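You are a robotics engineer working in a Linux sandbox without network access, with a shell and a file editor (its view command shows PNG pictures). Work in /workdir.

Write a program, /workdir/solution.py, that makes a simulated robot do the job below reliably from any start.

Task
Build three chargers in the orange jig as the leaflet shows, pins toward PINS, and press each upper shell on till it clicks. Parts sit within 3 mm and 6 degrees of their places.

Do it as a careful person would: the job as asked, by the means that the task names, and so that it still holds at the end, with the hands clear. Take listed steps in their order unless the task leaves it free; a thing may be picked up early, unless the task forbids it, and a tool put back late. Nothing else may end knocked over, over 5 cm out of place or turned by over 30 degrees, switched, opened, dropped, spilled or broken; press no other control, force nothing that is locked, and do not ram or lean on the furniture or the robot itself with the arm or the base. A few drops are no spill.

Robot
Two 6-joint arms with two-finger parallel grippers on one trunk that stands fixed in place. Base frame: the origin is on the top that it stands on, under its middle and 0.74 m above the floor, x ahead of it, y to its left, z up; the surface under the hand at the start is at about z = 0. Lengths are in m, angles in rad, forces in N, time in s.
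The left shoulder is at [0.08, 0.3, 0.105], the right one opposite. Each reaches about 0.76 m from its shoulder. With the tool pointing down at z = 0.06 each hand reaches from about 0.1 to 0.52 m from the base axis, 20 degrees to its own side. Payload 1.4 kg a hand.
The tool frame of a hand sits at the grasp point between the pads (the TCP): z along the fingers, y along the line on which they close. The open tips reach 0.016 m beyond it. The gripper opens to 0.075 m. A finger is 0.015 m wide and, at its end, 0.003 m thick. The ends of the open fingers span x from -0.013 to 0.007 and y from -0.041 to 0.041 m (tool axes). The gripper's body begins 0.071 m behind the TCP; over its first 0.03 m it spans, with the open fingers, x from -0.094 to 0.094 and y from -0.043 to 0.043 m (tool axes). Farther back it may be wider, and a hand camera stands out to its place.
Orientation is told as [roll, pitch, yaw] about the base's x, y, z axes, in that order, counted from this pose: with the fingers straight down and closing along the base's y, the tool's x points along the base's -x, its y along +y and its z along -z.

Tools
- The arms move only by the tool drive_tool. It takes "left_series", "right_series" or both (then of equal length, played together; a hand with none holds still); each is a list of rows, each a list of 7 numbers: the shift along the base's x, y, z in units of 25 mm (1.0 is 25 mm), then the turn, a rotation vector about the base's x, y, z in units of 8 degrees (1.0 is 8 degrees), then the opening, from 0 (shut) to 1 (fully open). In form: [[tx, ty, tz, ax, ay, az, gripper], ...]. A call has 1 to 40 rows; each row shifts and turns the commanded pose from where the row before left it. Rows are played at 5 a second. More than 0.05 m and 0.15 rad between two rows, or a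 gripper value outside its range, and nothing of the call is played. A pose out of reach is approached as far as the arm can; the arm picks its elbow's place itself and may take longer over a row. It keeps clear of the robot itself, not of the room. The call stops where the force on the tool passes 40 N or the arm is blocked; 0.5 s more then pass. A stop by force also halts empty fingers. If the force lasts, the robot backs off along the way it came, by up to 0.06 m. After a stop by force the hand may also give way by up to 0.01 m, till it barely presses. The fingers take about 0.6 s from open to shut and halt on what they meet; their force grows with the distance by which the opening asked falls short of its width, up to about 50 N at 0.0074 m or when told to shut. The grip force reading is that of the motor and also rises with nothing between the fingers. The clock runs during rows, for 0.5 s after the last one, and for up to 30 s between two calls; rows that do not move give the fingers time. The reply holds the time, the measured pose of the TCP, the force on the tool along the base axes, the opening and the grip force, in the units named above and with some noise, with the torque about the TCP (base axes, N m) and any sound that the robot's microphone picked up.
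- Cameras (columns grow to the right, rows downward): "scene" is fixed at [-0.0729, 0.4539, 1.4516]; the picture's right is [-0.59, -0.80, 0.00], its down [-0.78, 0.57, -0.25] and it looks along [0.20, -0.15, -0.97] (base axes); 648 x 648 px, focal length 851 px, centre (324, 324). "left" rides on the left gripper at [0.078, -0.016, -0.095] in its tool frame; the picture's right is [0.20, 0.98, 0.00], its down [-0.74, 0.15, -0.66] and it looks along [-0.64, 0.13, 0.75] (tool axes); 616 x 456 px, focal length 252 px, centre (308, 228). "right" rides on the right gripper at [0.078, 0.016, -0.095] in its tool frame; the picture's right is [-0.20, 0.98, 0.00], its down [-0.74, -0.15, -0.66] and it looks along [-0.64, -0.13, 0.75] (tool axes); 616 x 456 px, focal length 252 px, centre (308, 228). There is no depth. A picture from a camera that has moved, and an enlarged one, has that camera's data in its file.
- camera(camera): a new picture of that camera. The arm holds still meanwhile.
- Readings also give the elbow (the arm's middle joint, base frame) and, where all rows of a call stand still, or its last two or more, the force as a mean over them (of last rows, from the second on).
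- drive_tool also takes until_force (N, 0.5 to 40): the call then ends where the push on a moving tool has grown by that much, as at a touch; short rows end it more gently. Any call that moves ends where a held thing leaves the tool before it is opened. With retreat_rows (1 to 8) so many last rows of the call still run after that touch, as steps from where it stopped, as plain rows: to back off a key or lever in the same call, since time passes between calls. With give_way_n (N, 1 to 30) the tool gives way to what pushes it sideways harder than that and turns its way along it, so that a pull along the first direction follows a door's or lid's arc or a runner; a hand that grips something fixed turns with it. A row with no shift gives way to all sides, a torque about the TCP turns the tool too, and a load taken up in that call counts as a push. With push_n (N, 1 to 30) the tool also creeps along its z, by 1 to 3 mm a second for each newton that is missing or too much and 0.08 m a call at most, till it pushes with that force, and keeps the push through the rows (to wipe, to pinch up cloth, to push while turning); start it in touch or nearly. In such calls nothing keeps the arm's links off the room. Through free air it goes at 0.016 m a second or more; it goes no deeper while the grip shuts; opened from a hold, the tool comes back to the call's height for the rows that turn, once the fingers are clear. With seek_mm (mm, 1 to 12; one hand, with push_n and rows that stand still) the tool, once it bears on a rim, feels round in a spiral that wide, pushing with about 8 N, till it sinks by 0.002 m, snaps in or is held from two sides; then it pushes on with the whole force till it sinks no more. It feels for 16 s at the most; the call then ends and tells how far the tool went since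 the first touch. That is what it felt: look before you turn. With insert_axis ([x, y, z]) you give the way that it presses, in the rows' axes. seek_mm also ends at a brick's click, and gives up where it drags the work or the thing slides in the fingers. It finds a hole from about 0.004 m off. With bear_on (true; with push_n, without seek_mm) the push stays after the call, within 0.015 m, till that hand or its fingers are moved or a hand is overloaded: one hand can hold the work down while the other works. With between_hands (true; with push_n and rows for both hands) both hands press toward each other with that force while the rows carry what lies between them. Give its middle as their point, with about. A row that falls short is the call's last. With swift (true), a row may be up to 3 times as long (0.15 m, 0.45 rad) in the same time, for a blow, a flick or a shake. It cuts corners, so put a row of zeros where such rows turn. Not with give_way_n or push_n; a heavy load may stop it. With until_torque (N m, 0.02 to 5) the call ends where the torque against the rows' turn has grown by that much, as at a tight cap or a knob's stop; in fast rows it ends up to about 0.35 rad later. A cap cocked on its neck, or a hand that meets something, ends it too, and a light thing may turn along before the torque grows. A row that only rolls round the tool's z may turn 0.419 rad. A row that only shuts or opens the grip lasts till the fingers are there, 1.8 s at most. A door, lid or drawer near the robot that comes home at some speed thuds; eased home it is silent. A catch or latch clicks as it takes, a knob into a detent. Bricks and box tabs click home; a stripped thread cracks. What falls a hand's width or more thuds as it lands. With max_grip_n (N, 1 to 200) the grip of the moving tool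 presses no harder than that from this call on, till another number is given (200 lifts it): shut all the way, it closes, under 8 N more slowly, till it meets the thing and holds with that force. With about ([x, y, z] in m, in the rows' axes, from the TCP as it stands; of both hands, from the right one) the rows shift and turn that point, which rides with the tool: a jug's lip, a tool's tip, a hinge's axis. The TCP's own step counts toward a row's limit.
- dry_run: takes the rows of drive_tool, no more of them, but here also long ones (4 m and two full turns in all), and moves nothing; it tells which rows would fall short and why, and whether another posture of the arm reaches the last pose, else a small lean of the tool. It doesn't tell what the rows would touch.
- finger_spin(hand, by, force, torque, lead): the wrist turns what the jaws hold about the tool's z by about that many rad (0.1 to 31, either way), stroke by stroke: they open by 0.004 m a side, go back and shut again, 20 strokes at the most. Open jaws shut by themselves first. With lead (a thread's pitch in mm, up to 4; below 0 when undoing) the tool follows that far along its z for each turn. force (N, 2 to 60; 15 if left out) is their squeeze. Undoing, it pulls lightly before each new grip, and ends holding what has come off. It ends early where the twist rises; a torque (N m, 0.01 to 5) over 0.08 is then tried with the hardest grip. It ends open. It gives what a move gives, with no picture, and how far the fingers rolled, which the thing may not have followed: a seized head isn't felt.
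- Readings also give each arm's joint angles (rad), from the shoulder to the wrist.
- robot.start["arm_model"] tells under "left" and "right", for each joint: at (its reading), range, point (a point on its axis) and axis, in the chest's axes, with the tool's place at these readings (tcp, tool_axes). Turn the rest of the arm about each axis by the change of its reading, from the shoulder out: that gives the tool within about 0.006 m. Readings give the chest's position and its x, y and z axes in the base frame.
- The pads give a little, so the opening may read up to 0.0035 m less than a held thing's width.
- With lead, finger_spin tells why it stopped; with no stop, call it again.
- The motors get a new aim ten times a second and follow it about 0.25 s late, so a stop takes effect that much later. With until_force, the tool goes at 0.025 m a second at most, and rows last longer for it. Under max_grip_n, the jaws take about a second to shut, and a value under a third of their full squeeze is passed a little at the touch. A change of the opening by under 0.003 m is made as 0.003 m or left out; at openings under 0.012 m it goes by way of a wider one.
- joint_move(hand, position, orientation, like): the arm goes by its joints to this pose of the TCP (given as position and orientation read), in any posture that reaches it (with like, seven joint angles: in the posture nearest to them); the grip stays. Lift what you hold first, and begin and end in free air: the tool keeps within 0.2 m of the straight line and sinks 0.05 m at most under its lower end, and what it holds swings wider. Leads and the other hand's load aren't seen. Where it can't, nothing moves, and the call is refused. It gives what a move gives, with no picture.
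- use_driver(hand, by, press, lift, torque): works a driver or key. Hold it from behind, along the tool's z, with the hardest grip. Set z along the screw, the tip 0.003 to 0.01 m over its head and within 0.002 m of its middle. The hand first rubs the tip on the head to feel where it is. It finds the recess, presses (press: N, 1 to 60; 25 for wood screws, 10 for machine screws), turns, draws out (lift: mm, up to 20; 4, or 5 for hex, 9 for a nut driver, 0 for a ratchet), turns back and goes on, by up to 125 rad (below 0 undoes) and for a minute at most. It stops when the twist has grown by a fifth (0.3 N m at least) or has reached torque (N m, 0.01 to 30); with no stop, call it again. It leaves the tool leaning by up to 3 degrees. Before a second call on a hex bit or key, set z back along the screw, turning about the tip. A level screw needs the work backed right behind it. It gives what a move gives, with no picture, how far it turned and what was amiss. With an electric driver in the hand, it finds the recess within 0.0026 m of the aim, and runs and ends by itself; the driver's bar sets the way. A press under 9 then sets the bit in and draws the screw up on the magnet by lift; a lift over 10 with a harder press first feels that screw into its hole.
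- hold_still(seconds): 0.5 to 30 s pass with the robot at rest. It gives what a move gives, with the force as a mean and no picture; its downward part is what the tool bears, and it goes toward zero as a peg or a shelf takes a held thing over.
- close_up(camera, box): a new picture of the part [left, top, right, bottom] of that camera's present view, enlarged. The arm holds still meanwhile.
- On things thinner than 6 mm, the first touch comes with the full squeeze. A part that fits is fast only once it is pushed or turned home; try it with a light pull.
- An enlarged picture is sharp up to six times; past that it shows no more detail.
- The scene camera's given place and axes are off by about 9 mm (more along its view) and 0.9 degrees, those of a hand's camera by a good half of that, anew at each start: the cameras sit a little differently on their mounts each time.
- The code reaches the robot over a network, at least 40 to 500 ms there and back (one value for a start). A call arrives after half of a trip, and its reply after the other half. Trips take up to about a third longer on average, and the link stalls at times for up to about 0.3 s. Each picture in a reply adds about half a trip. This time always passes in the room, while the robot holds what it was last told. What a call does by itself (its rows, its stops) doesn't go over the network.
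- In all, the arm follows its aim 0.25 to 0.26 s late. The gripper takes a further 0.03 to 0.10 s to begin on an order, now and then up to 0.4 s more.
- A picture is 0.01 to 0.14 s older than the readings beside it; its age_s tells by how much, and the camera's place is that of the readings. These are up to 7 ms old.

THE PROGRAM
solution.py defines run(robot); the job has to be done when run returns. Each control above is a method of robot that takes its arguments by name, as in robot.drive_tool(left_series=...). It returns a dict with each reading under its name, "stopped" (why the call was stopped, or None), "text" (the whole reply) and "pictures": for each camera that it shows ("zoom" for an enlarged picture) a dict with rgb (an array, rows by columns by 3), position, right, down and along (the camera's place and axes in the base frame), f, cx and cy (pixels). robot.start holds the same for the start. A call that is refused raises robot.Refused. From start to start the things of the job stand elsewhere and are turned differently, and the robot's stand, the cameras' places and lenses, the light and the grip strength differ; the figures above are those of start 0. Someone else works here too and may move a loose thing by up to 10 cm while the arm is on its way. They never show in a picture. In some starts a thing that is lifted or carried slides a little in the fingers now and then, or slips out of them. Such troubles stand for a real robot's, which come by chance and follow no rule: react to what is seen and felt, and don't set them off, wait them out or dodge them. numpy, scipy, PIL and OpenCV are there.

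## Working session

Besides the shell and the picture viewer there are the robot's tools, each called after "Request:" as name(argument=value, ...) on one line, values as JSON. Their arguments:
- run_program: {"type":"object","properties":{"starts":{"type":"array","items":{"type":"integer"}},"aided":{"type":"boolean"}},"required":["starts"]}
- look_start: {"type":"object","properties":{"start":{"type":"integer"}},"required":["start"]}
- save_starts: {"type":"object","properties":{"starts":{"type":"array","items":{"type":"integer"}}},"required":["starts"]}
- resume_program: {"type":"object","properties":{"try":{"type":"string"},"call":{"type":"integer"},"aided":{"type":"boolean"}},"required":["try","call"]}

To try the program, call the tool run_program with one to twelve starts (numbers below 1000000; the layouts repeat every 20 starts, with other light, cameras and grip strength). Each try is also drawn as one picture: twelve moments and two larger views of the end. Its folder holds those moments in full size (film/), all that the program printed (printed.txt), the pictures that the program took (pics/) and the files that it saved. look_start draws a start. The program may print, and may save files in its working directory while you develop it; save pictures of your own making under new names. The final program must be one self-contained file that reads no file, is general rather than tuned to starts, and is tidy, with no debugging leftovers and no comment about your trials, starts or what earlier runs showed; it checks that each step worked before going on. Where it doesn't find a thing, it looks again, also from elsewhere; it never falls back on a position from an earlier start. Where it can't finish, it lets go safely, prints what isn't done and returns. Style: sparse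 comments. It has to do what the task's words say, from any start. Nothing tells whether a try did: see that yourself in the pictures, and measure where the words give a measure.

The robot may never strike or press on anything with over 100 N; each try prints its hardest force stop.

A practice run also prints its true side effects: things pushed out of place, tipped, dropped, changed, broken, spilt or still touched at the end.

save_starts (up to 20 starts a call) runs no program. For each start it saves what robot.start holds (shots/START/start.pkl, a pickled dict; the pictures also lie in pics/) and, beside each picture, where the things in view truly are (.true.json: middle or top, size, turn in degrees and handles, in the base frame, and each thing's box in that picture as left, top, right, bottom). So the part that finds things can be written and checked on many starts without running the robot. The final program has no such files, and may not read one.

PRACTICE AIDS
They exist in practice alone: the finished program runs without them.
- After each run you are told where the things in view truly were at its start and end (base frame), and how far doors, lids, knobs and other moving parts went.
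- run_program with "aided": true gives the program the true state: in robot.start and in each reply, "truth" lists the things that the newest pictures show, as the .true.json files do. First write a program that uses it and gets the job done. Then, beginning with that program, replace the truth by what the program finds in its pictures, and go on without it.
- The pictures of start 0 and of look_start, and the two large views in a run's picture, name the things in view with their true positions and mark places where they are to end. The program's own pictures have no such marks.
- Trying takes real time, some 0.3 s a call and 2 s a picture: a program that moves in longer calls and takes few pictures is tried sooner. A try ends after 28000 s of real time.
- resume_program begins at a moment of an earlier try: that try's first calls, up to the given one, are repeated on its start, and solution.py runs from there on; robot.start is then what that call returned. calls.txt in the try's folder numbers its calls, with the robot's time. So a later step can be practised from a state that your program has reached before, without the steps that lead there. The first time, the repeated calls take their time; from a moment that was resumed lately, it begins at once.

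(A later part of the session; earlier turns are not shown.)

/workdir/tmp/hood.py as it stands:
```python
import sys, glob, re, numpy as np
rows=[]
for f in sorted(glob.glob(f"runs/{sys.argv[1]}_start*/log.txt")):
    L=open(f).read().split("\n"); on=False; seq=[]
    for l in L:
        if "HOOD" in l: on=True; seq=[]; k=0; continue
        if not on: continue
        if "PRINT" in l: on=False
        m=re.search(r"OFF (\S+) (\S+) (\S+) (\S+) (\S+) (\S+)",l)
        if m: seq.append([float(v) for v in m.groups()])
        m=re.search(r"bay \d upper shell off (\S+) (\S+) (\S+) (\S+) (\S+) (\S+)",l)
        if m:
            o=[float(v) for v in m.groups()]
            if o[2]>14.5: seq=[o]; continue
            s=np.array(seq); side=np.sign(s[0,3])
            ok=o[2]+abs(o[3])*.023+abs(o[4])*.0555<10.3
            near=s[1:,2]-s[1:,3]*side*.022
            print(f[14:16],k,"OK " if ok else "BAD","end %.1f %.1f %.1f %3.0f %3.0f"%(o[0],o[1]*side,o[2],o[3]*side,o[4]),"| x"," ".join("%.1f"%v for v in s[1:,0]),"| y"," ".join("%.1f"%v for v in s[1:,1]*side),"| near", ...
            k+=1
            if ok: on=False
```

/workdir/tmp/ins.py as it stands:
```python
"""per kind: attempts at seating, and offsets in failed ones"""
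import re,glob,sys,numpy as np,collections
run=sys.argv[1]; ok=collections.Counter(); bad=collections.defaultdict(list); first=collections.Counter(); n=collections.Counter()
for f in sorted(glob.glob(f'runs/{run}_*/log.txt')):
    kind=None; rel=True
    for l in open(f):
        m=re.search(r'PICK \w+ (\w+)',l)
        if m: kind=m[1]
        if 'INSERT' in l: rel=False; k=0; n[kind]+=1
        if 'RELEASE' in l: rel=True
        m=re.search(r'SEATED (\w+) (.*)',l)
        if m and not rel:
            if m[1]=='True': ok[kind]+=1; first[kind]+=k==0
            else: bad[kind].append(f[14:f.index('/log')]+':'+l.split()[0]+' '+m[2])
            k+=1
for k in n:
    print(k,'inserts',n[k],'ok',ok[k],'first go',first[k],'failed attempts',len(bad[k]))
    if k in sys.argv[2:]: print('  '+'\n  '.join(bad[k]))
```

Request:
run_program(starts=[60,61,62,63,64,65,66,67,69,70,71,72])

```text
start 60: the program ran to its end; ended at 1160 s after 825 calls; force stops 0; side effects: none; picture: runs/027_start60/film.png
truly, at the start (base frame, m): lower shell middle [0.164, 0.524, 0.009], turned -107.0 degrees; charger board middle [0.277, 0.491, 0.013], turned -107.0 degrees; pin block middle [0.378, 0.016, 0.014], turned -88.0 degrees; port block middle [0.345, 0.471, 0.014], turned -107.0 degrees; heat shield middle [0.444, 0.018, 0.013], turned -88.0 degrees; lower shell middle [0.185, 0.597, 0.009], turned -107.0 degrees; charger board middle [0.299, 0.564, 0.013], turned -107.0 degrees; pin block middle [0.381, -0.06, 0.014], turned -88.0 degrees; port block middle [0.366, 0.543, 0.014], turned -107.0 degrees; heat shield middle [0.446, -0.058, 0.013], turned -88.0 degrees; lower shell middle [0.207, 0.67, 0.009], turned -107.0 degrees; charger board middle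 [0.32, 0.636, 0.013], turned -107.0 degrees; pin block middle [0.383, -0.136, 0.014], turned -88.0 degrees; port block middle [0.388, 0.616, 0.014], turned -107.0 degrees; heat shield middle [0.449, -0.134, 0.013], turned -88.0 degrees; upper shell middle [0.274, 0.012, 0.013], turned -88.0 degrees
truly, at the end (base frame, m): lower shell middle [0.305, 0.172, 0.017], turned -90.0 degrees; charger board middle [0.306, 0.172, 0.023], turned -90.0 degrees; pin block middle [0.361, 0.328, 0.024], turned -90.0 degrees; port block middle [0.257, 0.173, 0.024], turned -90.0 degrees; lower shell middle [0.305, 0.25, 0.017], turned -90.0 degrees; port block middle [0.257, 0.25, 0.024], turned -90.0 degrees; heat shield middle [0.299, 0.172, 0.026], turned -90.0 degrees; lower shell middle [0.305, 0.328, 0.017], turned -90.0 degrees; pin block middle [0.361, 0.172, 0.024], turned -91.0 degrees; upper shell middle [0.305, 0.328, 0.031], turned -90.0 degrees; upper shell middle [0.305, 0.25, 0.031], turned -90.0 degrees; upper shell middle [0.305, 0.172, 0.031], turned -90.0 degrees; black kitting tray middle [0.257, 0.576, 0.005], turned -107.0 degrees; load stick middle [0.263, 0.792, 0.033], turned 90.0 degrees; load stick middle [0.314, 0.792, 0.033], turned 90.0 degrees; load stick middle [0.365, 0.792, 0.033], turned 90.0 degrees
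something is in the port block's way; trying again
the upper shell isn't where it was; trying again
charger 1: done
charger 2: done
charger 3: done
real 1472 s, cpu 40 s

start 61: the program ran to its end; ended at 1190 s after 776 calls; force stops 0; side effects: none; picture: runs/027_start61/film.png
truly, at the start (base frame, m): lower shell middle [0.275, 0.479, 0.009], turned -92.0 degrees; charger board middle [0.393, 0.474, 0.013], turned -92.0 degrees; pin block middle [0.351, -0.014, 0.014], turned -113.0 degrees; port block middle [0.463, 0.471, 0.014], turned -92.0 degrees; heat shield middle [0.411, -0.039, 0.013], turned -113.0 degrees; lower shell middle [0.278, 0.555, 0.009], turned -92.0 degrees; charger board middle [0.396, 0.55, 0.013], turned -92.0 degrees; pin block middle [0.321, -0.084, 0.014], turned -113.0 degrees; port block middle [0.466, 0.547, 0.014], turned -92.0 degrees; heat shield middle [0.381, -0.109, 0.013], turned -113.0 degrees; lower shell middle [0.281, 0.631, 0.009], turned -92.0 degrees; charger board middle [0.399, 0.626, 0.013], turned -92.0 degrees; pin block middle [0.291, -0.154, 0.014], turned -113.0 degrees; port block middle [0.469, 0.623, 0.014], turned -92.0 degrees; heat shield middle [0.352, -0.179, 0.013], turned -113.0 degrees; upper shell middle [0.255, 0.027, 0.013], turned -113.0 degrees
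truly, at the end (base frame, m): lower shell middle [0.305, 0.172, 0.017], turned -90.0 degrees; charger board middle [0.306, 0.172, 0.023], turned -90.0 degrees; pin block middle [0.361, 0.328, 0.024], turned -90.0 degrees; port block middle [0.258, 0.172, 0.024], turned -90.0 degrees; heat shield middle [0.299, 0.172, 0.026], turned -90.0 degrees; lower shell middle [0.305, 0.25, 0.017], turned -90.0 degrees; charger board middle [0.306, 0.25, 0.023], turned -90.0 degrees; pin block middle [0.361, 0.25, 0.024], turned -90.0 degrees; port block middle [0.257, 0.25, 0.024], turned -90.0 degrees; heat shield middle [0.298, 0.25, 0.026], turned -90.0 degrees; lower shell middle [0.305, 0.328, 0.017], turned -90.0 degrees; pin block middle [0.362, 0.172, 0.024], turned -90.0 degrees; upper shell middle [0.305, 0.328, 0.031], turned -90.0 degrees; upper shell middle [0.305, 0.25, 0.031], turned -90.0 degrees; upper shell middle [0.305, 0.172, 0.031], turned -90.0 degrees; black kitting tray middle [0.353, 0.552, 0.005], turned -92.0 degrees
the board isn't where it was; trying again
charger 1: done
charger 2: done
charger 3: done
real 1452 s, cpu 55 s

start 62: the program ran to its end; ended at 1145 s after 687 calls; force stops 0; side effects: none; picture: runs/027_start62/film.png
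truly, at the start (base frame, m): lower shell middle [0.186, 0.48, 0.009], turned -95.0 degrees; charger board middle [0.304, 0.47, 0.013], turned -95.0 degrees; pin block middle [0.292, 0.01, 0.014], turned -88.0 degrees; port block middle [0.374, 0.465, 0.014], turned -95.0 degrees; heat shield middle [0.358, 0.012, 0.013], turned -88.0 degrees; lower shell middle [0.192, 0.556, 0.009], turned -95.0 degrees; charger board middle [0.31, 0.546, 0.013], turned -95.0 degrees; pin block middle [0.295, -0.066, 0.014], turned -88.0 degrees; port block middle [0.38, 0.54, 0.014], turned -95.0 degrees; heat shield middle [0.36, -0.064, 0.013], turned -88.0 degrees; lower shell middle [0.199, 0.632, 0.009], turned -95.0 degrees; charger board middle [0.316, 0.622, 0.013], turned -95.0 degrees; pin block middle [0.297, -0.142, 0.014], turned -88.0 degrees; port block middle [0.387, 0.616, 0.014], turned -95.0 degrees; heat shield middle [0.362, -0.14, 0.013], turned -88.0 degrees; upper shell middle [0.188, 0.006, 0.013], turned -88.0 degrees
truly, at the end (base frame, m): lower shell middle [0.305, 0.172, 0.017], turned -90.0 degrees; charger board middle [0.306, 0.172, 0.023], turned -90.0 degrees; port block middle [0.258, 0.172, 0.024], turned -91.0 degrees; lower shell middle [0.305, 0.25, 0.017], turned -90.0 degrees; charger board middle [0.305, 0.25, 0.023], turned -90.0 degrees; pin block middle [0.361, 0.251, 0.024], turned -90.0 degrees; port block middle [0.257, 0.251, 0.024], turned -90.0 degrees; heat shield middle [0.298, 0.251, 0.026], turned -90.0 degrees; lower shell middle [0.305, 0.328, 0.017], turned -90.0 degrees; pin block middle [0.361, 0.172, 0.024], turned -90.0 degrees; heat shield middle [0.299, 0.172, 0.026], turned -90.0 degrees; upper shell middle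 [0.305, 0.328, 0.031], turned -90.0 degrees; upper shell middle [0.305, 0.25, 0.031], turned -90.0 degrees; upper shell middle [0.305, 0.172, 0.031], turned -90.0 degrees; black kitting tray middle [0.267, 0.55, 0.005], turned -95.0 degrees; load stick middle [0.263, 0.792, 0.033], turned 90.0 degrees
charger 1: done
charger 2: done
charger 3: done
real 1377 s, cpu 40 s

start 63: the program ran to its end; ended at 1527 s after 803 calls; force stops 0; side effects: none; picture: runs/027_start63/film.png
truly, at the start (base frame, m): lower shell middle [0.245, 0.472, 0.009], turned -103.0 degrees; charger board middle [0.36, 0.445, 0.013], turned -103.0 degrees; pin block middle [0.278, 0.033, 0.014], turned -71.0 degrees; port block middle [0.429, 0.429, 0.014], turned -103.0 degrees; heat shield middle [0.34, 0.054, 0.013], turned -71.0 degrees; lower shell middle [0.262, 0.546, 0.009], turned -103.0 degrees; charger board middle [0.377, 0.519, 0.013], turned -103.0 degrees; pin block middle [0.302, -0.039, 0.014], turned -71.0 degrees; port block middle [0.446, 0.503, 0.014], turned -103.0 degrees; heat shield middle [0.365, -0.018, 0.013], turned -71.0 degrees; lower shell middle [0.28, 0.62, 0.009], turned -103.0 degrees; charger board middle [0.395, 0.593, 0.013], turned -103.0 degrees; pin block middle [0.327, -0.111, 0.014], turned -71.0 degrees; port block middle [0.464, 0.577, 0.014], turned -103.0 degrees; heat shield middle [0.389, -0.09, 0.013], turned -71.0 degrees; upper shell middle [0.179, 0.0, 0.013], turned -71.0 degrees
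truly, at the end (base frame, m): lower shell middle [0.305, 0.172, 0.017], turned -90.0 degrees; charger board middle [0.305, 0.171, 0.023], turned -90.0 degrees; pin block middle [0.361, 0.328, 0.024], turned -90.0 degrees; port block middle [0.257, 0.172, 0.024], turned -90.0 degrees; lower shell middle [0.305, 0.25, 0.017], turned -90.0 degrees; port block middle [0.257, 0.25, 0.024], turned -91.0 degrees; heat shield middle [0.297, 0.171, 0.026], turned -90.0 degrees; lower shell middle [0.305, 0.328, 0.017], turned -90.0 degrees; pin block middle [0.361, 0.171, 0.024], turned -90.0 degrees; port block middle [0.256, 0.328, 0.024], turned -90.0 degrees; upper shell middle [0.305, 0.328, 0.031], turned -90.0 degrees; upper shell middle [0.305, 0.25, 0.031], turned -90.0 degrees; upper shell middle [0.305, 0.172, 0.031], turned -90.0 degrees; black kitting tray middle [0.335, 0.529, 0.005], turned -103.0 degrees; grey kitting tray middle [0.274, -0.048, 0.005], turned -71.0 degrees; load holder middle [0.34, 0.82, 0.007], turned -90.0 degrees
the board isn't where it was; trying again
the heat shield isn't where it was; trying again
charger 1: done
charger 2: done
charger 3: done
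real 1908 s, cpu 65 s

start 64: the program ran to its end; ended at 1463 s after 953 calls; force stops 0; side effects: none; picture: runs/027_start64/film.png
truly, at the start (base frame, m): lower shell middle [0.262, 0.272, 0.009], turned -105.0 degrees; charger board middle [0.376, 0.242, 0.013], turned -105.0 degrees; pin block middle [0.354, -0.206, 0.014], turned -94.0 degrees; port block middle [0.444, 0.224, 0.014], turned -105.0 degrees; heat shield middle [0.42, -0.211, 0.013], turned -94.0 degrees; lower shell middle [0.281, 0.346, 0.009], turned -105.0 degrees; charger board middle [0.395, 0.315, 0.013], turned -105.0 degrees; pin block middle [0.349, -0.282, 0.014], turned -94.0 degrees; port block middle [0.464, 0.297, 0.014], turned -105.0 degrees; heat shield middle [0.414, -0.287, 0.013], turned -94.0 degrees; lower shell middle [0.301, 0.419, 0.009], turned -105.0 degrees; charger board middle [0.415, 0.389, 0.013], turned -105.0 degrees; pin block middle [0.343, -0.358, 0.014], turned -94.0 degrees; port block middle [0.483, 0.371, 0.014], turned -105.0 degrees; heat shield middle [0.408, -0.363, 0.013], turned -94.0 degrees; upper shell middle [0.25, -0.198, 0.013], turned -94.0 degrees
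truly, at the end (base frame, m): lower shell middle [0.305, -0.028, 0.017], turned -90.0 degrees; pin block middle [0.361, 0.128, 0.024], turned -90.0 degrees; port block middle [0.257, -0.029, 0.024], turned -90.0 degrees; heat shield middle [0.298, 0.128, 0.026], turned -90.0 degrees; lower shell middle [0.305, 0.05, 0.017], turned -90.0 degrees; pin block middle [0.362, 0.051, 0.024], turned -90.0 degrees; port block middle [0.257, 0.051, 0.024], turned -90.0 degrees; lower shell middle [0.305, 0.128, 0.017], turned -90.0 degrees; charger board middle [0.306, 0.128, 0.023], turned -90.0 degrees; port block middle [0.257, 0.128, 0.024], turned -90.0 degrees; upper shell middle [0.305, 0.128, 0.031], turned -90.0 degrees; upper shell middle [0.305, 0.05, 0.031], turned -90.0 degrees; upper shell middle [0.305, -0.028, 0.031], turned -90.0 degrees; load stick middle [0.263, 0.592, 0.033], turned 90.0 degrees; grey kitting tray middle [0.319, -0.28, 0.005], turned -94.0 degrees; load stick middle [0.314, 0.592, 0.033], turned 90.0 degrees
the port block has tilted in the fingers; trying again
the port block isn't where it was; trying again
the heat shield isn't seated; trying again
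charger 1: done
charger 2: done
charger 3: done
real 1873 s, cpu 53 s

start 65: the program ran to its end; ended at 1073 s after 825 calls; force stops 0; side effects: none; picture: runs/027_start65/film.png
truly, at the start (base frame, m): lower shell middle [0.248, 0.189, 0.009], turned -96.0 degrees; charger board middle [0.365, 0.177, 0.013], turned -96.0 degrees; pin block middle [0.312, -0.296, 0.014], turned -86.0 degrees; port block middle [0.436, 0.17, 0.014], turned -96.0 degrees; heat shield middle [0.377, -0.291, 0.013], turned -86.0 degrees; lower shell middle [0.255, 0.264, 0.009], turned -96.0 degrees; charger board middle [0.373, 0.253, 0.013], turned -96.0 degrees; pin block middle [0.318, -0.372, 0.014], turned -86.0 degrees; port block middle [0.443, 0.246, 0.014], turned -96.0 degrees; heat shield middle [0.383, -0.367, 0.013], turned -86.0 degrees; lower shell middle [0.263, 0.34, 0.009], turned -96.0 degrees; charger board middle [0.38, 0.328, 0.013], turned -96.0 degrees; pin block middle [0.324, -0.448, 0.014], turned -86.0 degrees; port block middle [0.451, 0.321, 0.014], turned -96.0 degrees; heat shield middle [0.389, -0.443, 0.013], turned -86.0 degrees; upper shell middle [0.208, -0.304, 0.013], turned -86.0 degrees
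truly, at the end (base frame, m): lower shell middle [0.305, -0.128, 0.017], turned -90.0 degrees; pin block middle [0.361, 0.028, 0.024], turned -90.0 degrees; heat shield middle [0.298, 0.028, 0.026], turned -90.0 degrees; lower shell middle [0.305, -0.05, 0.017], turned -90.0 degrees; pin block middle [0.361, -0.05, 0.024], turned -90.0 degrees; port block middle [0.257, -0.05, 0.024], turned -90.0 degrees; lower shell middle [0.305, 0.028, 0.017], turned -90.0 degrees; charger board middle [0.305, 0.028, 0.023], turned -90.0 degrees; port block middle [0.257, 0.028, 0.024], turned -90.0 degrees; upper shell middle [0.305, 0.028, 0.031], turned -90.0 degrees; upper shell middle [0.305, -0.05, 0.031], turned -90.0 degrees; upper shell middle [0.305, -0.128, 0.031], turned -90.0 degrees; load stick middle [0.263, 0.492, 0.033], turned 90.0 degrees; load stick middle [0.263, 0.549, 0.033], turned 90.0 degrees; load stick middle [0.314, 0.492, 0.033], turned 90.0 degrees; grey kitting tray middle [0.288, -0.374, 0.005], turned -86.0 degrees
charger 1: done
charger 2: done
charger 3: done
real 1436 s, cpu 43 s

start 66: the program ran to its end; ended at 969 s after 765 calls; force stops 0; side effects: none; picture: runs/027_start66/film.png
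truly, at the start (base frame, m): lower shell middle [0.231, 0.453, 0.009], turned -95.0 degrees; charger board middle [0.349, 0.443, 0.013], turned -95.0 degrees; pin block middle [0.308, 0.055, 0.014], turned -105.0 degrees; port block middle [0.419, 0.437, 0.014], turned -95.0 degrees; heat shield middle [0.371, 0.038, 0.013], turned -105.0 degrees; lower shell middle [0.238, 0.529, 0.009], turned -95.0 degrees; charger board middle [0.355, 0.519, 0.013], turned -95.0 degrees; pin block middle [0.288, -0.018, 0.014], turned -105.0 degrees; port block middle [0.426, 0.513, 0.014], turned -95.0 degrees; heat shield middle [0.351, -0.035, 0.013], turned -105.0 degrees; lower shell middle [0.244, 0.604, 0.009], turned -95.0 degrees; charger board middle [0.362, 0.595, 0.013], turned -95.0 degrees; pin block middle [0.268, -0.091, 0.014], turned -105.0 degrees; port block middle [0.432, 0.589, 0.014], turned -95.0 degrees; heat shield middle [0.331, -0.108, 0.013], turned -105.0 degrees; upper shell middle [0.207, 0.083, 0.013], turned -105.0 degrees
truly, at the end (base frame, m): lower shell middle [0.305, 0.172, 0.017], turned -90.0 degrees; charger board middle [0.305, 0.171, 0.023], turned -90.0 degrees; pin block middle [0.361, 0.328, 0.024], turned -90.0 degrees; port block middle [0.257, 0.172, 0.024], turned -90.0 degrees; heat shield middle [0.298, 0.329, 0.026], turned -90.0 degrees; lower shell middle [0.305, 0.25, 0.017], turned -90.0 degrees; charger board middle [0.304, 0.251, 0.023], turned -90.0 degrees; pin block middle [0.361, 0.25, 0.024], turned -90.0 degrees; port block middle [0.256, 0.251, 0.024], turned -90.0 degrees; heat shield middle [0.297, 0.251, 0.026], turned -90.0 degrees; lower shell middle [0.305, 0.328, 0.017], turned -90.0 degrees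; charger board middle [0.305, 0.329, 0.023], turned -90.0 degrees; pin block middle [0.361, 0.172, 0.024], turned -90.0 degrees; port block middle [0.257, 0.328, 0.024], turned -90.0 degrees; heat shield middle [0.299, 0.171, 0.026], turned -90.0 degrees; upper shell middle [0.305, 0.328, 0.031], turned -90.0 degrees
charger 1: done
charger 2: done
charger 3: done
real 1417 s, cpu 42 s

start 67: the program ran to its end; ended at 1052 s after 766 calls; force stops 0; side effects: none; picture: runs/027_start67/film.png
truly, at the start (base frame, m): lower shell middle [0.26, 0.256, 0.009], turned -72.0 degrees; charger board middle [0.372, 0.292, 0.013], turned -72.0 degrees; pin block middle [0.39, -0.158, 0.014], turned -100.0 degrees; port block middle [0.439, 0.314, 0.014], turned -72.0 degrees; heat shield middle [0.455, -0.169, 0.013], turned -100.0 degrees; lower shell middle [0.237, 0.328, 0.009], turned -72.0 degrees; charger board middle [0.349, 0.365, 0.013], turned -72.0 degrees; pin block middle [0.377, -0.233, 0.014], turned -100.0 degrees; port block middle [0.416, 0.386, 0.014], turned -72.0 degrees; heat shield middle [0.442, -0.244, 0.013], turned -100.0 degrees; lower shell middle [0.213, 0.4, 0.009], turned -72.0 degrees; charger board middle [0.325, 0.437, 0.013], turned -72.0 degrees; pin block middle [0.365, -0.308, 0.014], turned -100.0 degrees; port block middle [0.392, 0.459, 0.014], turned -72.0 degrees; heat shield middle [0.429, -0.319, 0.013], turned -100.0 degrees; upper shell middle [0.287, -0.141, 0.013], turned -100.0 degrees
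truly, at the end (base frame, m): lower shell middle [0.305, -0.028, 0.017], turned -90.0 degrees; pin block middle [0.361, 0.128, 0.024], turned -89.0 degrees; heat shield middle [0.298, 0.128, 0.026], turned -90.0 degrees; lower shell middle [0.305, 0.05, 0.017], turned -90.0 degrees; pin block middle [0.362, 0.05, 0.024], turned -90.0 degrees; port block middle [0.257, 0.05, 0.024], turned -90.0 degrees; lower shell middle [0.305, 0.128, 0.017], turned -90.0 degrees; charger board middle [0.305, 0.128, 0.023], turned -90.0 degrees; pin block middle [0.361, -0.028, 0.024], turned -90.0 degrees; port block middle [0.257, 0.128, 0.024], turned -90.0 degrees; upper shell middle [0.305, 0.128, 0.031], turned -90.0 degrees; upper shell middle [0.305, 0.05, 0.031], turned -90.0 degrees; upper shell middle [0.305, -0.028, 0.031], turned -90.0 degrees; black kitting tray middle [0.308, 0.351, 0.005], turned -72.0 degrees; load stick middle [0.314, 0.592, 0.033], turned 90.0 degrees; load stick middle [0.365, 0.592, 0.033], turned 90.0 degrees
charger 1: done
charger 2: done
charger 3: done
real 1343 s, cpu 36 s

start 69: the program ran to its end; ended at 1011 s after 708 calls; force stops 0; side effects: none; picture: runs/027_start69/film.png
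truly, at the start (base frame, m): lower shell middle [0.247, 0.296, 0.009], turned -102.0 degrees; charger board middle [0.362, 0.271, 0.013], turned -102.0 degrees; pin block middle [0.327, -0.168, 0.014], turned -73.0 degrees; port block middle [0.432, 0.257, 0.014], turned -102.0 degrees; heat shield middle [0.39, -0.149, 0.013], turned -73.0 degrees; lower shell middle [0.263, 0.37, 0.009], turned -102.0 degrees; charger board middle [0.378, 0.346, 0.013], turned -102.0 degrees; pin block middle [0.35, -0.241, 0.014], turned -73.0 degrees; port block middle [0.447, 0.331, 0.014], turned -102.0 degrees; heat shield middle [0.412, -0.221, 0.013], turned -73.0 degrees; lower shell middle [0.278, 0.444, 0.009], turned -102.0 degrees; charger board middle [0.394, 0.42, 0.013], turned -102.0 degrees; pin block middle [0.372, -0.313, 0.014], turned -73.0 degrees; port block middle [0.463, 0.406, 0.014], turned -102.0 degrees; heat shield middle [0.435, -0.294, 0.013], turned -73.0 degrees; upper shell middle [0.228, -0.199, 0.013], turned -73.0 degrees
truly, at the end (base frame, m): lower shell middle [0.305, -0.028, 0.017], turned -90.0 degrees; pin block middle [0.36, 0.128, 0.024], turned -90.0 degrees; lower shell middle [0.305, 0.05, 0.017], turned -90.0 degrees; charger board middle [0.306, 0.05, 0.023], turned -90.0 degrees; pin block middle [0.361, 0.051, 0.024], turned -90.0 degrees; port block middle [0.257, 0.05, 0.024], turned -90.0 degrees; lower shell middle [0.305, 0.128, 0.017], turned -90.0 degrees; charger board middle [0.305, 0.127, 0.023], turned -90.0 degrees; pin block middle [0.361, -0.028, 0.024], turned -90.0 degrees; port block middle [0.257, 0.127, 0.024], turned -90.0 degrees; upper shell middle [0.305, 0.128, 0.031], turned -90.0 degrees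; upper shell middle [0.305, 0.05, 0.031], turned -90.0 degrees; upper shell middle [0.305, -0.028, 0.031], turned -90.0 degrees; black kitting tray middle [0.336, 0.355, 0.005], turned -102.0 degrees; load stick middle [0.365, 0.592, 0.033], turned 90.0 degrees; grey kitting tray middle [0.322, -0.249, 0.005], turned -73.0 degrees
charger 1: done
charger 2: done
charger 3: done
real 1295 s, cpu 35 s

start 70: the program ran to its end; ended at 1254 s after 847 calls; force stops 0; side effects: none; picture: runs/027_start70/film.png
truly, at the start (base frame, m): lower shell middle [0.225, 0.288, 0.009], turned -95.0 degrees; charger board middle [0.343, 0.278, 0.013], turned -95.0 degrees; pin block middle [0.395, -0.196, 0.014], turned -107.0 degrees; port block middle [0.413, 0.272, 0.014], turned -95.0 degrees; heat shield middle [0.458, -0.215, 0.013], turned -107.0 degrees; lower shell middle [0.232, 0.363, 0.009], turned -95.0 degrees; charger board middle [0.349, 0.354, 0.013], turned -95.0 degrees; pin block middle [0.374, -0.269, 0.014], turned -107.0 degrees; port block middle [0.42, 0.348, 0.014], turned -95.0 degrees; heat shield middle [0.436, -0.287, 0.013], turned -107.0 degrees; lower shell middle [0.238, 0.439, 0.009], turned -95.0 degrees; charger board middle [0.356, 0.429, 0.013], turned -95.0 degrees; pin block middle [0.352, -0.342, 0.014], turned -107.0 degrees; port block middle [0.426, 0.424, 0.014], turned -95.0 degrees; heat shield middle [0.415, -0.36, 0.013], turned -107.0 degrees; upper shell middle [0.295, -0.166, 0.013], turned -107.0 degrees
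truly, at the end (base frame, m): lower shell middle [0.305, 0.05, 0.017], turned -90.0 degrees; pin block middle [0.36, 0.128, 0.024], turned -90.0 degrees; port block middle [0.257, -0.027, 0.024], turned -90.0 degrees; heat shield middle [0.298, 0.128, 0.026], turned -90.0 degrees; lower shell middle [0.305, -0.028, 0.017], turned -90.0 degrees; pin block middle [0.361, 0.05, 0.024], turned -90.0 degrees; port block middle [0.257, 0.05, 0.024], turned -90.0 degrees; lower shell middle [0.305, 0.128, 0.017], turned -90.0 degrees; charger board middle [0.305, 0.127, 0.023], turned -90.0 degrees; port block middle [0.257, 0.128, 0.024], turned -90.0 degrees; upper shell middle [0.305, 0.128, 0.031], turned -90.0 degrees; upper shell middle [0.305, 0.05, 0.031], turned -90.0 degrees; upper shell middle [0.305, -0.028, 0.031], turned -90.0 degrees; black kitting tray middle [0.306, 0.357, 0.005], turned -95.0 degrees; load stick middle [0.263, 0.592, 0.033], turned 90.0 degrees; load stick middle [0.314, 0.592, 0.033], turned 90.0 degrees
the heat shield won't go into its seat; trying again
charger 1: done
charger 2: done
charger 3: done
real 1615 s, cpu 43 s

start 71: the program ran to its end; ended at 1471 s after 981 calls; force stops 0; side effects: none; picture: runs/027_start71/film.png
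truly, at the start (base frame, m): lower shell middle [0.174, 0.481, 0.009], turned -101.0 degrees; charger board middle [0.29, 0.459, 0.013], turned -101.0 degrees; pin block middle [0.327, -0.007, 0.014], turned -100.0 degrees; port block middle [0.359, 0.446, 0.014], turned -101.0 degrees; heat shield middle [0.392, -0.019, 0.013], turned -100.0 degrees; lower shell middle [0.188, 0.555, 0.009], turned -101.0 degrees; charger board middle [0.304, 0.534, 0.013], turned -101.0 degrees; pin block middle [0.313, -0.082, 0.014], turned -100.0 degrees; port block middle [0.373, 0.521, 0.014], turned -101.0 degrees; heat shield middle [0.378, -0.094, 0.013], turned -100.0 degrees; lower shell middle [0.202, 0.63, 0.009], turned -101.0 degrees; charger board middle [0.318, 0.608, 0.013], turned -101.0 degrees; pin block middle [0.3, -0.156, 0.014], turned -100.0 degrees; port block middle [0.387, 0.595, 0.014], turned -101.0 degrees; heat shield middle [0.364, -0.168, 0.013], turned -100.0 degrees; upper shell middle [0.224, 0.012, 0.013], turned -100.0 degrees
truly, at the end (base frame, m): lower shell middle [0.305, 0.172, 0.017], turned -90.0 degrees; charger board middle [0.304, 0.172, 0.023], turned -90.0 degrees; pin block middle [0.361, 0.328, 0.024], turned -90.0 degrees; port block middle [0.257, 0.172, 0.024], turned -90.0 degrees; heat shield middle [0.297, 0.329, 0.026], turned -91.0 degrees; lower shell middle [0.305, 0.25, 0.017], turned -90.0 degrees; charger board middle [0.305, 0.25, 0.023], turned -91.0 degrees; pin block middle [0.361, 0.25, 0.024], turned -90.0 degrees; port block middle [0.257, 0.25, 0.024], turned -90.0 degrees; heat shield middle [0.299, 0.172, 0.026], turned -90.0 degrees; lower shell middle [0.305, 0.328, 0.017], turned -90.0 degrees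; charger board middle [0.304, 0.328, 0.023], turned -90.0 degrees; pin block middle [0.361, 0.172, 0.024], turned -90.0 degrees; port block middle [0.256, 0.328, 0.024], turned -90.0 degrees; heat shield middle [0.298, 0.249, 0.026], turned -90.0 degrees; upper shell middle [0.305, 0.328, 0.031], turned -90.0 degrees
the upper shell won't go over the blocks; trying again
charger 1: done
charger 2: done
charger 3: done
real 1994 s, cpu 52 s

start 72: the program ran to its end; ended at 1078 s after 732 calls; force stops 0; side effects: none; picture: runs/027_start72/film.png
truly, at the start (base frame, m): lower shell middle [0.301, 0.122, 0.009], turned -70.0 degrees; charger board middle [0.411, 0.163, 0.013], turned -70.0 degrees; pin block middle [0.324, -0.313, 0.014], turned -89.0 degrees; port block middle [0.478, 0.188, 0.014], turned -70.0 degrees; heat shield middle [0.389, -0.311, 0.013], turned -89.0 degrees; lower shell middle [0.274, 0.193, 0.009], turned -70.0 degrees; charger board middle [0.385, 0.234, 0.013], turned -70.0 degrees; pin block middle [0.326, -0.389, 0.014], turned -89.0 degrees; port block middle [0.451, 0.259, 0.014], turned -70.0 degrees; heat shield middle [0.391, -0.387, 0.013], turned -89.0 degrees; lower shell middle [0.248, 0.265, 0.009], turned -70.0 degrees; charger board middle [0.359, 0.306, 0.013], turned -70.0 degrees; pin block middle [0.327, -0.465, 0.014], turned -89.0 degrees; port block middle [0.425, 0.33, 0.014], turned -70.0 degrees; heat shield middle [0.393, -0.463, 0.013], turned -89.0 degrees; upper shell middle [0.22, -0.315, 0.013], turned -89.0 degrees
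truly, at the end (base frame, m): lower shell middle [0.305, -0.178, 0.017], turned -90.0 degrees; pin block middle [0.36, -0.023, 0.024], turned -90.0 degrees; heat shield middle [0.298, -0.022, 0.026], turned -90.0 degrees; lower shell middle [0.305, -0.1, 0.017], turned -90.0 degrees; pin block middle [0.361, -0.1, 0.024], turned -90.0 degrees; port block middle [0.257, -0.1, 0.024], turned -90.0 degrees; lower shell middle [0.305, -0.022, 0.017], turned -90.0 degrees; charger board middle [0.305, -0.022, 0.023], turned -90.0 degrees; port block middle [0.256, -0.022, 0.024], turned -90.0 degrees; upper shell middle [0.305, -0.022, 0.031], turned -90.0 degrees; upper shell middle [0.305, -0.1, 0.031], turned -90.0 degrees; upper shell middle [0.305, -0.178, 0.031], turned -90.0 degrees; load stick middle [0.263, 0.442, 0.033], turned 90.0 degrees; load stick middle [0.263, 0.499, 0.033], turned 90.0 degrees; load stick middle [0.314, 0.442, 0.033], turned 90.0 degrees; load stick middle [0.314, 0.499, 0.033], turned 90.0 degrees
charger 1: done
charger 2: done
charger 3: done
real 1371 s, cpu 39 s
```

View /workdir/runs/027_start64/film.png

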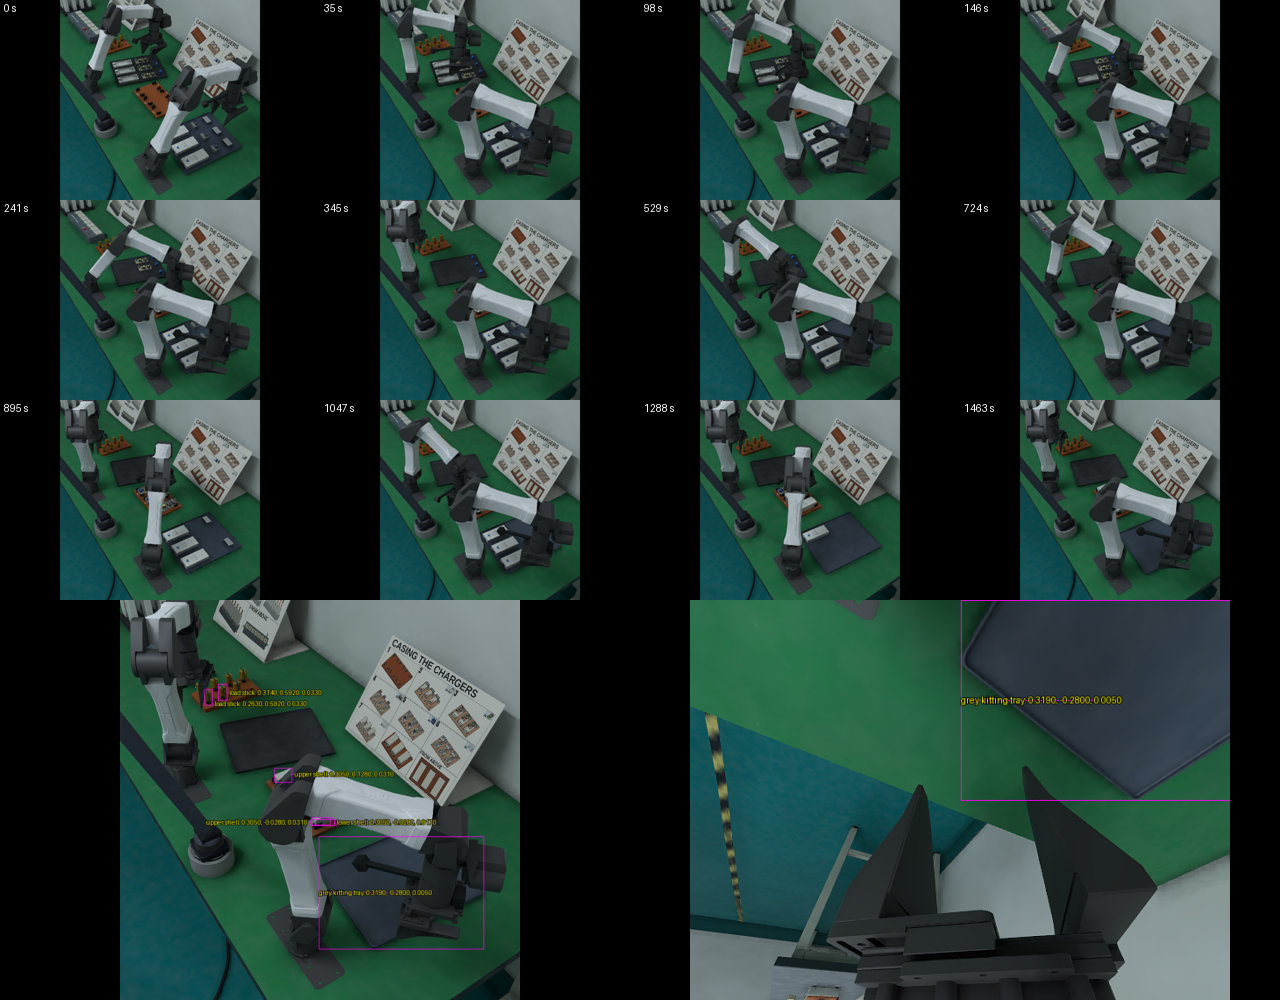

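```bash
cd /workdir; cp -r src src_027; grep -h "TEXT" runs/027_*/log.txt | sed 's/^ *[0-9]* *[0-9]* *//' | sed 's/[0-9.]\+/N/g' | sort | uniq -c | sort -rn | cut -c1-220| head; python tmp/ins.py 027; python tmp/hood.py 027 | awk '{print $2,$3}' | sort | uniq -c; python tmp/hood.py 027 | grep BAD | cut -c1-190; grep -n "PRINT" runs/027_*/log.txt | grep -v charger
```

```text
    494 TEXT ['head pan, tilt: [-N, N]'] None
     33 TEXT ['heard: snap'] None
      3 TEXT ['head pan, tilt: [-N, N]', 'heard: snap'] None
lower inserts 36 ok 36 first go 36 failed attempts 0
board inserts 36 ok 36 first go 27 failed attempts 10
pin inserts 36 ok 36 first go 36 failed attempts 0
port inserts 38 ok 36 first go 29 failed attempts 17
heat inserts 38 ok 37 first go 32 failed attempts 13
upper inserts 37 ok 36 first go 34 failed attempts 5
      8 0 BAD
     29 0 OK
      4 1 BAD
      4 1 OK
      2 2 BAD
      2 2 OK
      1 3 BAD
      1 3 OK
61 0 BAD end 1.1 1.4 7.9   3 -43 | x -1.9 -1.7 0.3 0.6 1.2 0.6 1.1 0.8 | y -2.9 1.0 1.6 1.1 1.8 2.2 1.5 1.9 | near 9.6 10.7 11.1 11.0 9.2 9.7 7.1 7.3
61 1 BAD end 1.2 0.9 7.7   9 -48 | x -2.7 0.5 1.5 0.9 0.6 0.6 0.0 0.8 | y -3.3 1.5 0.9 1.6 1.8 2.2 2.0 2.2 | near 10.0 9.0 10.6 10.5 10.8 8.7 7.3 7.3
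62 0 BAD end 0.6 0.6 8.1   7 -44 | x -1.7 1.0 0.5 1.2 0.5 0.5 | y -2.0 1.7 2.0 2.3 1.7 1.8 | near 9.6 9.6 9.7 9.1 7.8 7.9
63 0 BAD end 0.9 1.2 11.6  12 -31 | x -1.7 1.1 1.1 0.8 0.4 0.4 0.4 1.0 | y -1.9 2.5 1.5 2.5 3.0 2.6 2.2 1.3 | near 10.8 11.3 11.2 11.3 11.3 11.2 11.0 11.0
63 1 BAD end 0.1 1.6 8.3  12 -55 | x -1.2 0.3 0.3 0.6 0.2 0.8 0.5 -0.1 | y -1.2 3.2 1.9 2.4 2.7 2.9 2.2 2.9 | near 10.1 9.6 9.6 10.0 10.0 8.2 7.5 8.2
63 0 BAD end 1.4 1.8 8.2   2 -39 | x -2.8 1.6 1.5 1.6 1.5 0.9 1.3 1.7 | y -2.9 1.1 1.3 1.4 1.5 1.5 1.9 1.6 | near 9.2 9.9 9.9 9.9 10.1 8.5 7.6 8.1
65 0 BAD end 2.4 1.2 11.1  17 -12 | x -2.4 1.0 1.1 1.5 1.5 1.3 | y -1.6 1.6 2.2 2.0 1.5 1.9 | near 10.9 10.0 10.3 11.5 10.4 10.3
71 0 BAD end 0.6 2.5 10.6   4  -2 | x -2.6 0.9 0.9 2.3 0.0 0.7 | y -3.1 1.4 1.0 2.0 2.4 1.9 | near 11.2 9.9 10.2 12.9 9.9 10.0
71 1 BAD end 0.1 0.5 10.2   8   1 | x -1.4 0.9 0.5 1.3 0.6 -0.7 | y -2.5 1.5 1.2 1.6 1.5 1.7 | near 9.8 9.9 9.9 12.5 10.7 9.9
71 2 BAD end 0.2 0.7 10.6  10  -7 | x -1.2 0.8 0.3 0.4 1.3 0.9 -0.4 -0.5 | y -1.9 0.9 0.9 1.4 1.9 1.5 1.4 1.5 | near 10.4 10.6 10.6 10.6 9.8 12.6 10.1 10.0
71 3 BAD end 0.9 2.3 10.7   7   1 | x -1.7 1.2 1.2 1.2 0.5 2.0 0.0 0.2 | y -2.5 1.0 1.0 1.0 1.2 3.1 1.9 2.3 | near 10.1 9.9 9.9 9.9 10.0 12.2 10.0 9.8
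71 0 BAD end -1.3 2.7 11.4  28 -22 | x -0.7 0.8 1.5 1.1 0.6 0.6 0.5 -1.1 | y -1.7 1.0 1.0 1.9 0.8 2.2 1.8 1.7 | near 11.2 11.4 11.2 11.9 10.3 12.5 11.3 10.3
71 1 BAD end 0.7 1.5 10.7   8  -2 | x -1.2 1.1 1.1 1.2 0.7 3.9 0.0 -0.1 | y -1.8 1.0 1.0 1.0 1.2 3.0 2.2 2.3 | near 10.3 10.3 10.5 10.5 10.7 12.2 10.8 10.5
71 2 BAD end 3.5 3.3 10.6  -2   6 | x -0.9 0.4 0.6 0.8 1.0 -0.6 3.8 2.4 | y -1.9 1.3 1.0 1.0 1.8 1.8 3.5 2.9 | near 11.1 11.6 11.2 12.1 10.8 11.3 12.2 10.5
72 0 BAD end 2.1 1.8 9.8  35 -14 | x -0.7 1.2 1.9 -0.4 1.0 1.0 | y -0.1 2.1 1.1 -0.4 2.3 2.2 | near 11.9 9.9 8.6 9.6 8.9 8.7
runs/027_start60/log.txt:866: 428    706 PRINT something is in the port block's way; trying again
runs/027_start60/log.txt:1366: 708   1221 PRINT the upper shell isn't where it was; trying again
runs/027_start61/log.txt:263: 128    192 PRINT the board isn't where it was; trying again
runs/027_start63/log.txt:304: 139    299 PRINT the board isn't where it was; trying again
runs/027_start63/log.txt:1007: 492   1033 PRINT the heat shield isn't where it was; trying again
runs/027_start64/log.txt:840: 416    710 PRINT the port block has tilted in the fingers; trying again
runs/027_start64/log.txt:903: 447    773 PRINT the port block isn't where it was; trying again
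runs/027_start64/log.txt:1076: 530    919 PRINT the heat shield isn't seated; trying again
runs/027_start70/log.txt:1095: 547    940 PRINT the heat shield won't go into its seat; trying again
runs/027_start71/log.txt:1556: 843   1678 PRINT the upper shell won't go over the blocks; trying again
```

```bash
cd /workdir && grep -n "HOOD\|PICK.*upper" runs/027_start71/log.txt; awk '$1>=785 && $1<=812' runs/027_start71/log.txt | cut -c1-150
```

```text
1180: 599   1155 PICK left upper shell[218.83  29.76   4.  ] 
1202: 609   1186 HOOD left 0
1297: 672   1309 PICK left upper shell[207.65 -49.35   4.  ] 
1316: 683   1342 HOOD left 1
1414: 747   1466 PICK left upper shell[ 193.87 -124.42    4.  ] 
1441: 762   1503 HOOD left 2
1566: 850   1702 PICK left upper shell[ 191.44 -125.77    4.  ] 
1587: 863   1734 HOOD left 2
 785   1553    l move0 000001 OFF -2.3 2.4 18.7 -75 -21 3 miss -0.1 0.1 0.0 2 -1 1 F [-0.5, 1.1, -1.9]
 786   1555    l move0 000001 OFF -1.9 2.9 19.0 -71 -21 2 miss -0.4 -0.4 -0.2 -4 -0 0 F [1.6, 0.6, -0.3]
 787   1557    l move0 010010 OFF -2.9 2.3 17.4 -71 -13 3 miss 0.4 0.1 0.8 -2 -3 -1 F [-2.6, 0.7, -0.5]
 788   1559    l move0 000101 OFF -1.7 2.4 17.4 -73 -17 -4 miss -0.4 -0.4 -0.1 0 2 3 F [-0.4, 1.3, -0.4]
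 789   1560    l move0 000001 OFF -1.8 2.5 17.6 -68 -18 2 miss 0.1 -0.1 -0.1 -4 1 -2 F [1.0, 0.8, -1.0]
 790   1562    l move0 000011 OFF -2.6 2.0 18.0 -71 -16 -2 miss 0.6 0.1 -0.3 1 -1 1 F [-0.5, -0.2, -1.2]
 791   1564     fit #791 jig 0.64/237 at [299.99 263.61  11.94] d -0.0 -0.4 -0.1 -1 -0 -3
 791   1564     best #791 jig 0.64/238 at [299.98 263.6   11.95] d -0.0 -0.4 -0.0 -1 -0 -3
 791   1564     fit #791 upper shell 0.88/209 at [297.87 188.56  40.86] d -0.1 -0.2 0.2 -7 0 1
 791   1564   bay 2 upper shell off -2.4 2.2 17.9 -70 -16 1 grip 1.7 0.0 1.5 0 10 0
 792   1566    l move0 011100 OFF -2.6 3.1 13.0 -84 -55 2 miss 0.1 -0.7 -1.8 -4 -3 -3 F [3.1, -0.7, 0.8]
 793   1568    l move0 010110 OFF 0.9 -1.4 12.2 -105 -65 1 miss 0.0 -0.5 -0.6 -1 3 -0 F [-1.2, 2.1, 0.7]
 794   1571    l move0 100011 OFF 0.9 -1.0 11.7 -69 -81 -3 miss -0.1 -0.1 -0.4 -4 2 0 F [1.1, -0.5, 0.7]
 795   1572    l move0 111111 OFF 2.3 -2.0 13.2 -15 -17 -0 miss -1.2 0.4 -1.6 -1 4 -3 F [-2.6, 1.8, -1.3]
 796   1575    l move0 110000 OFF 0.0 -2.4 10.0 -6 0 -3 miss 0.9 0.7 -1.7 -0 1 1 F [-3.8, 1.4, 0.1]
 797   1577    l move0 010111 OFF 0.7 -1.9 10.0 -2 -0 3 miss 0.2 -0.1 -2.6 3 3 -3 F [-1.9, 2.3, 2.6]
 798   1579     fit #798 jig 0.83/227 at [299.9  264.23  11.37] d -0.1 0.2 -0.6 2 2 2
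 798   1579     fit #798 upper shell 0.89/198 at [300.84 183.87  33.54] d -0.1 -0.2 0.2 -6 2 0
 798   1579   bay 2 upper shell off 0.6 -2.5 10.6 -4 -2 -0 grip 1.7 0.0 1.5 0 10 0
 799   1585    l move9 111111 OFF -0.9 2.9 17.9 -90 -64 1 miss -1.1 -0.6 -0.7 -4 8 -2 F [2.5, -0.7, 0.0]
 800   1587    l move0 010011 OFF -1.9 2.5 16.3 -97 -54 -3 miss 0.1 -0.6 0.6 2 -2 1 F [-1.9, 1.5, -0.3]
 801   1588     fit #801 jig 0.66/245 at [300.48 264.43  11.7 ] d 0.5 0.4 -0.3 -3 -1 1
 801   1588     best #801 jig 0.67/243 at [300.48 264.42  11.71] d 0.5 0.4 -0.3 -3 -1 1
 801   1588     fit #801 upper shell 0.90/203 at [297.71 188.26  39.09] d -0.1 -0.2 0.2 -7 2 1
 801   1588   bay 2 upper shell off -2.5 1.9 16.1 -95 -53 -4 grip 1.7 0.0 1.5 0 10 0
 802   1590    l move0 010111 OFF -1.4 2.5 11.7 -85 -49 1 miss -0.8 -0.1 0.7 -3 5 -2 F [-2.4, 0.0, -1.2]
 803   1592    l move0 100101 OFF 0.9 -1.5 11.9 -91 -61 -3 miss 0.0 -0.3 -0.4 -1 -0 4 F [-0.5, 0.8, -1.2]
 804   1593    l move0 100011 OFF 0.5 -1.2 11.4 -67 -69 -3 miss 0.3 -0.2 -0.1 -1 -2 1 F [-1.0, -1.1, -0.5]
 805   1595    l move0 111111 OFF 1.3 -1.6 12.8 -12 -19 -2 miss -0.1 0.1 -1.5 -4 6 -1 F [-4.7, 3.1, -1.1]
 806   1597    l move0 010101 OFF 0.6 -1.5 10.9 -9 -11 1 miss 0.5 -0.2 -2.8 3 6 3 F [-1.7, 2.3, 1.0]
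 807   1599    l move0 010100 OFF -0.7 -1.7 10.1 -7 1 1 miss 1.6 -0.0 -2.5 2 -5 1 F [1.0, -0.4, 2.2]
 808   1600     fit #808 jig 0.85/229 at [299.63 262.86  11.67] d -0.4 -1.1 -0.3 1 0 -3
 808   1600     fit #808 upper shell 0.88/201 at [300.35 185.88  33.19] d -0.1 -0.2 0.2 -6 3 1
 808   1600   bay 2 upper shell off 0.1 -0.5 10.2 -8 1 4 grip 1.7 0.0 1.5 0 10 0
 809   1606    l move9 111111 OFF -3.6 2.2 18.0 -91 -54 -1 miss 1.4 0.2 -0.6 -3 -1 0 F [2.6, -1.9, 0.0]
 810   1608    l move0 000110 OFF -2.0 3.5 17.4 -84 -60 -0 miss -0.2 -1.2 0.4 -6 0 -1 F [-3.1, 0.6, -1.3]
 811   1610    l move0 000011 OFF -3.2 1.3 17.9 -97 -55 4 miss 0.7 0.8 -0.3 7 -3 -1 F [0.5, -0.2, 0.0]
 812   1612    l move0 100001 OFF -3.1 2.2 18.2 -95 -52 4 miss 0.4 0.2 -0.3 -1 -3 -2 F [-1.4, -0.4, -0.9]
```

```bash
cd /workdir && python ov.py 027_start71 791 798 801 808
```

```text
(no output)
```

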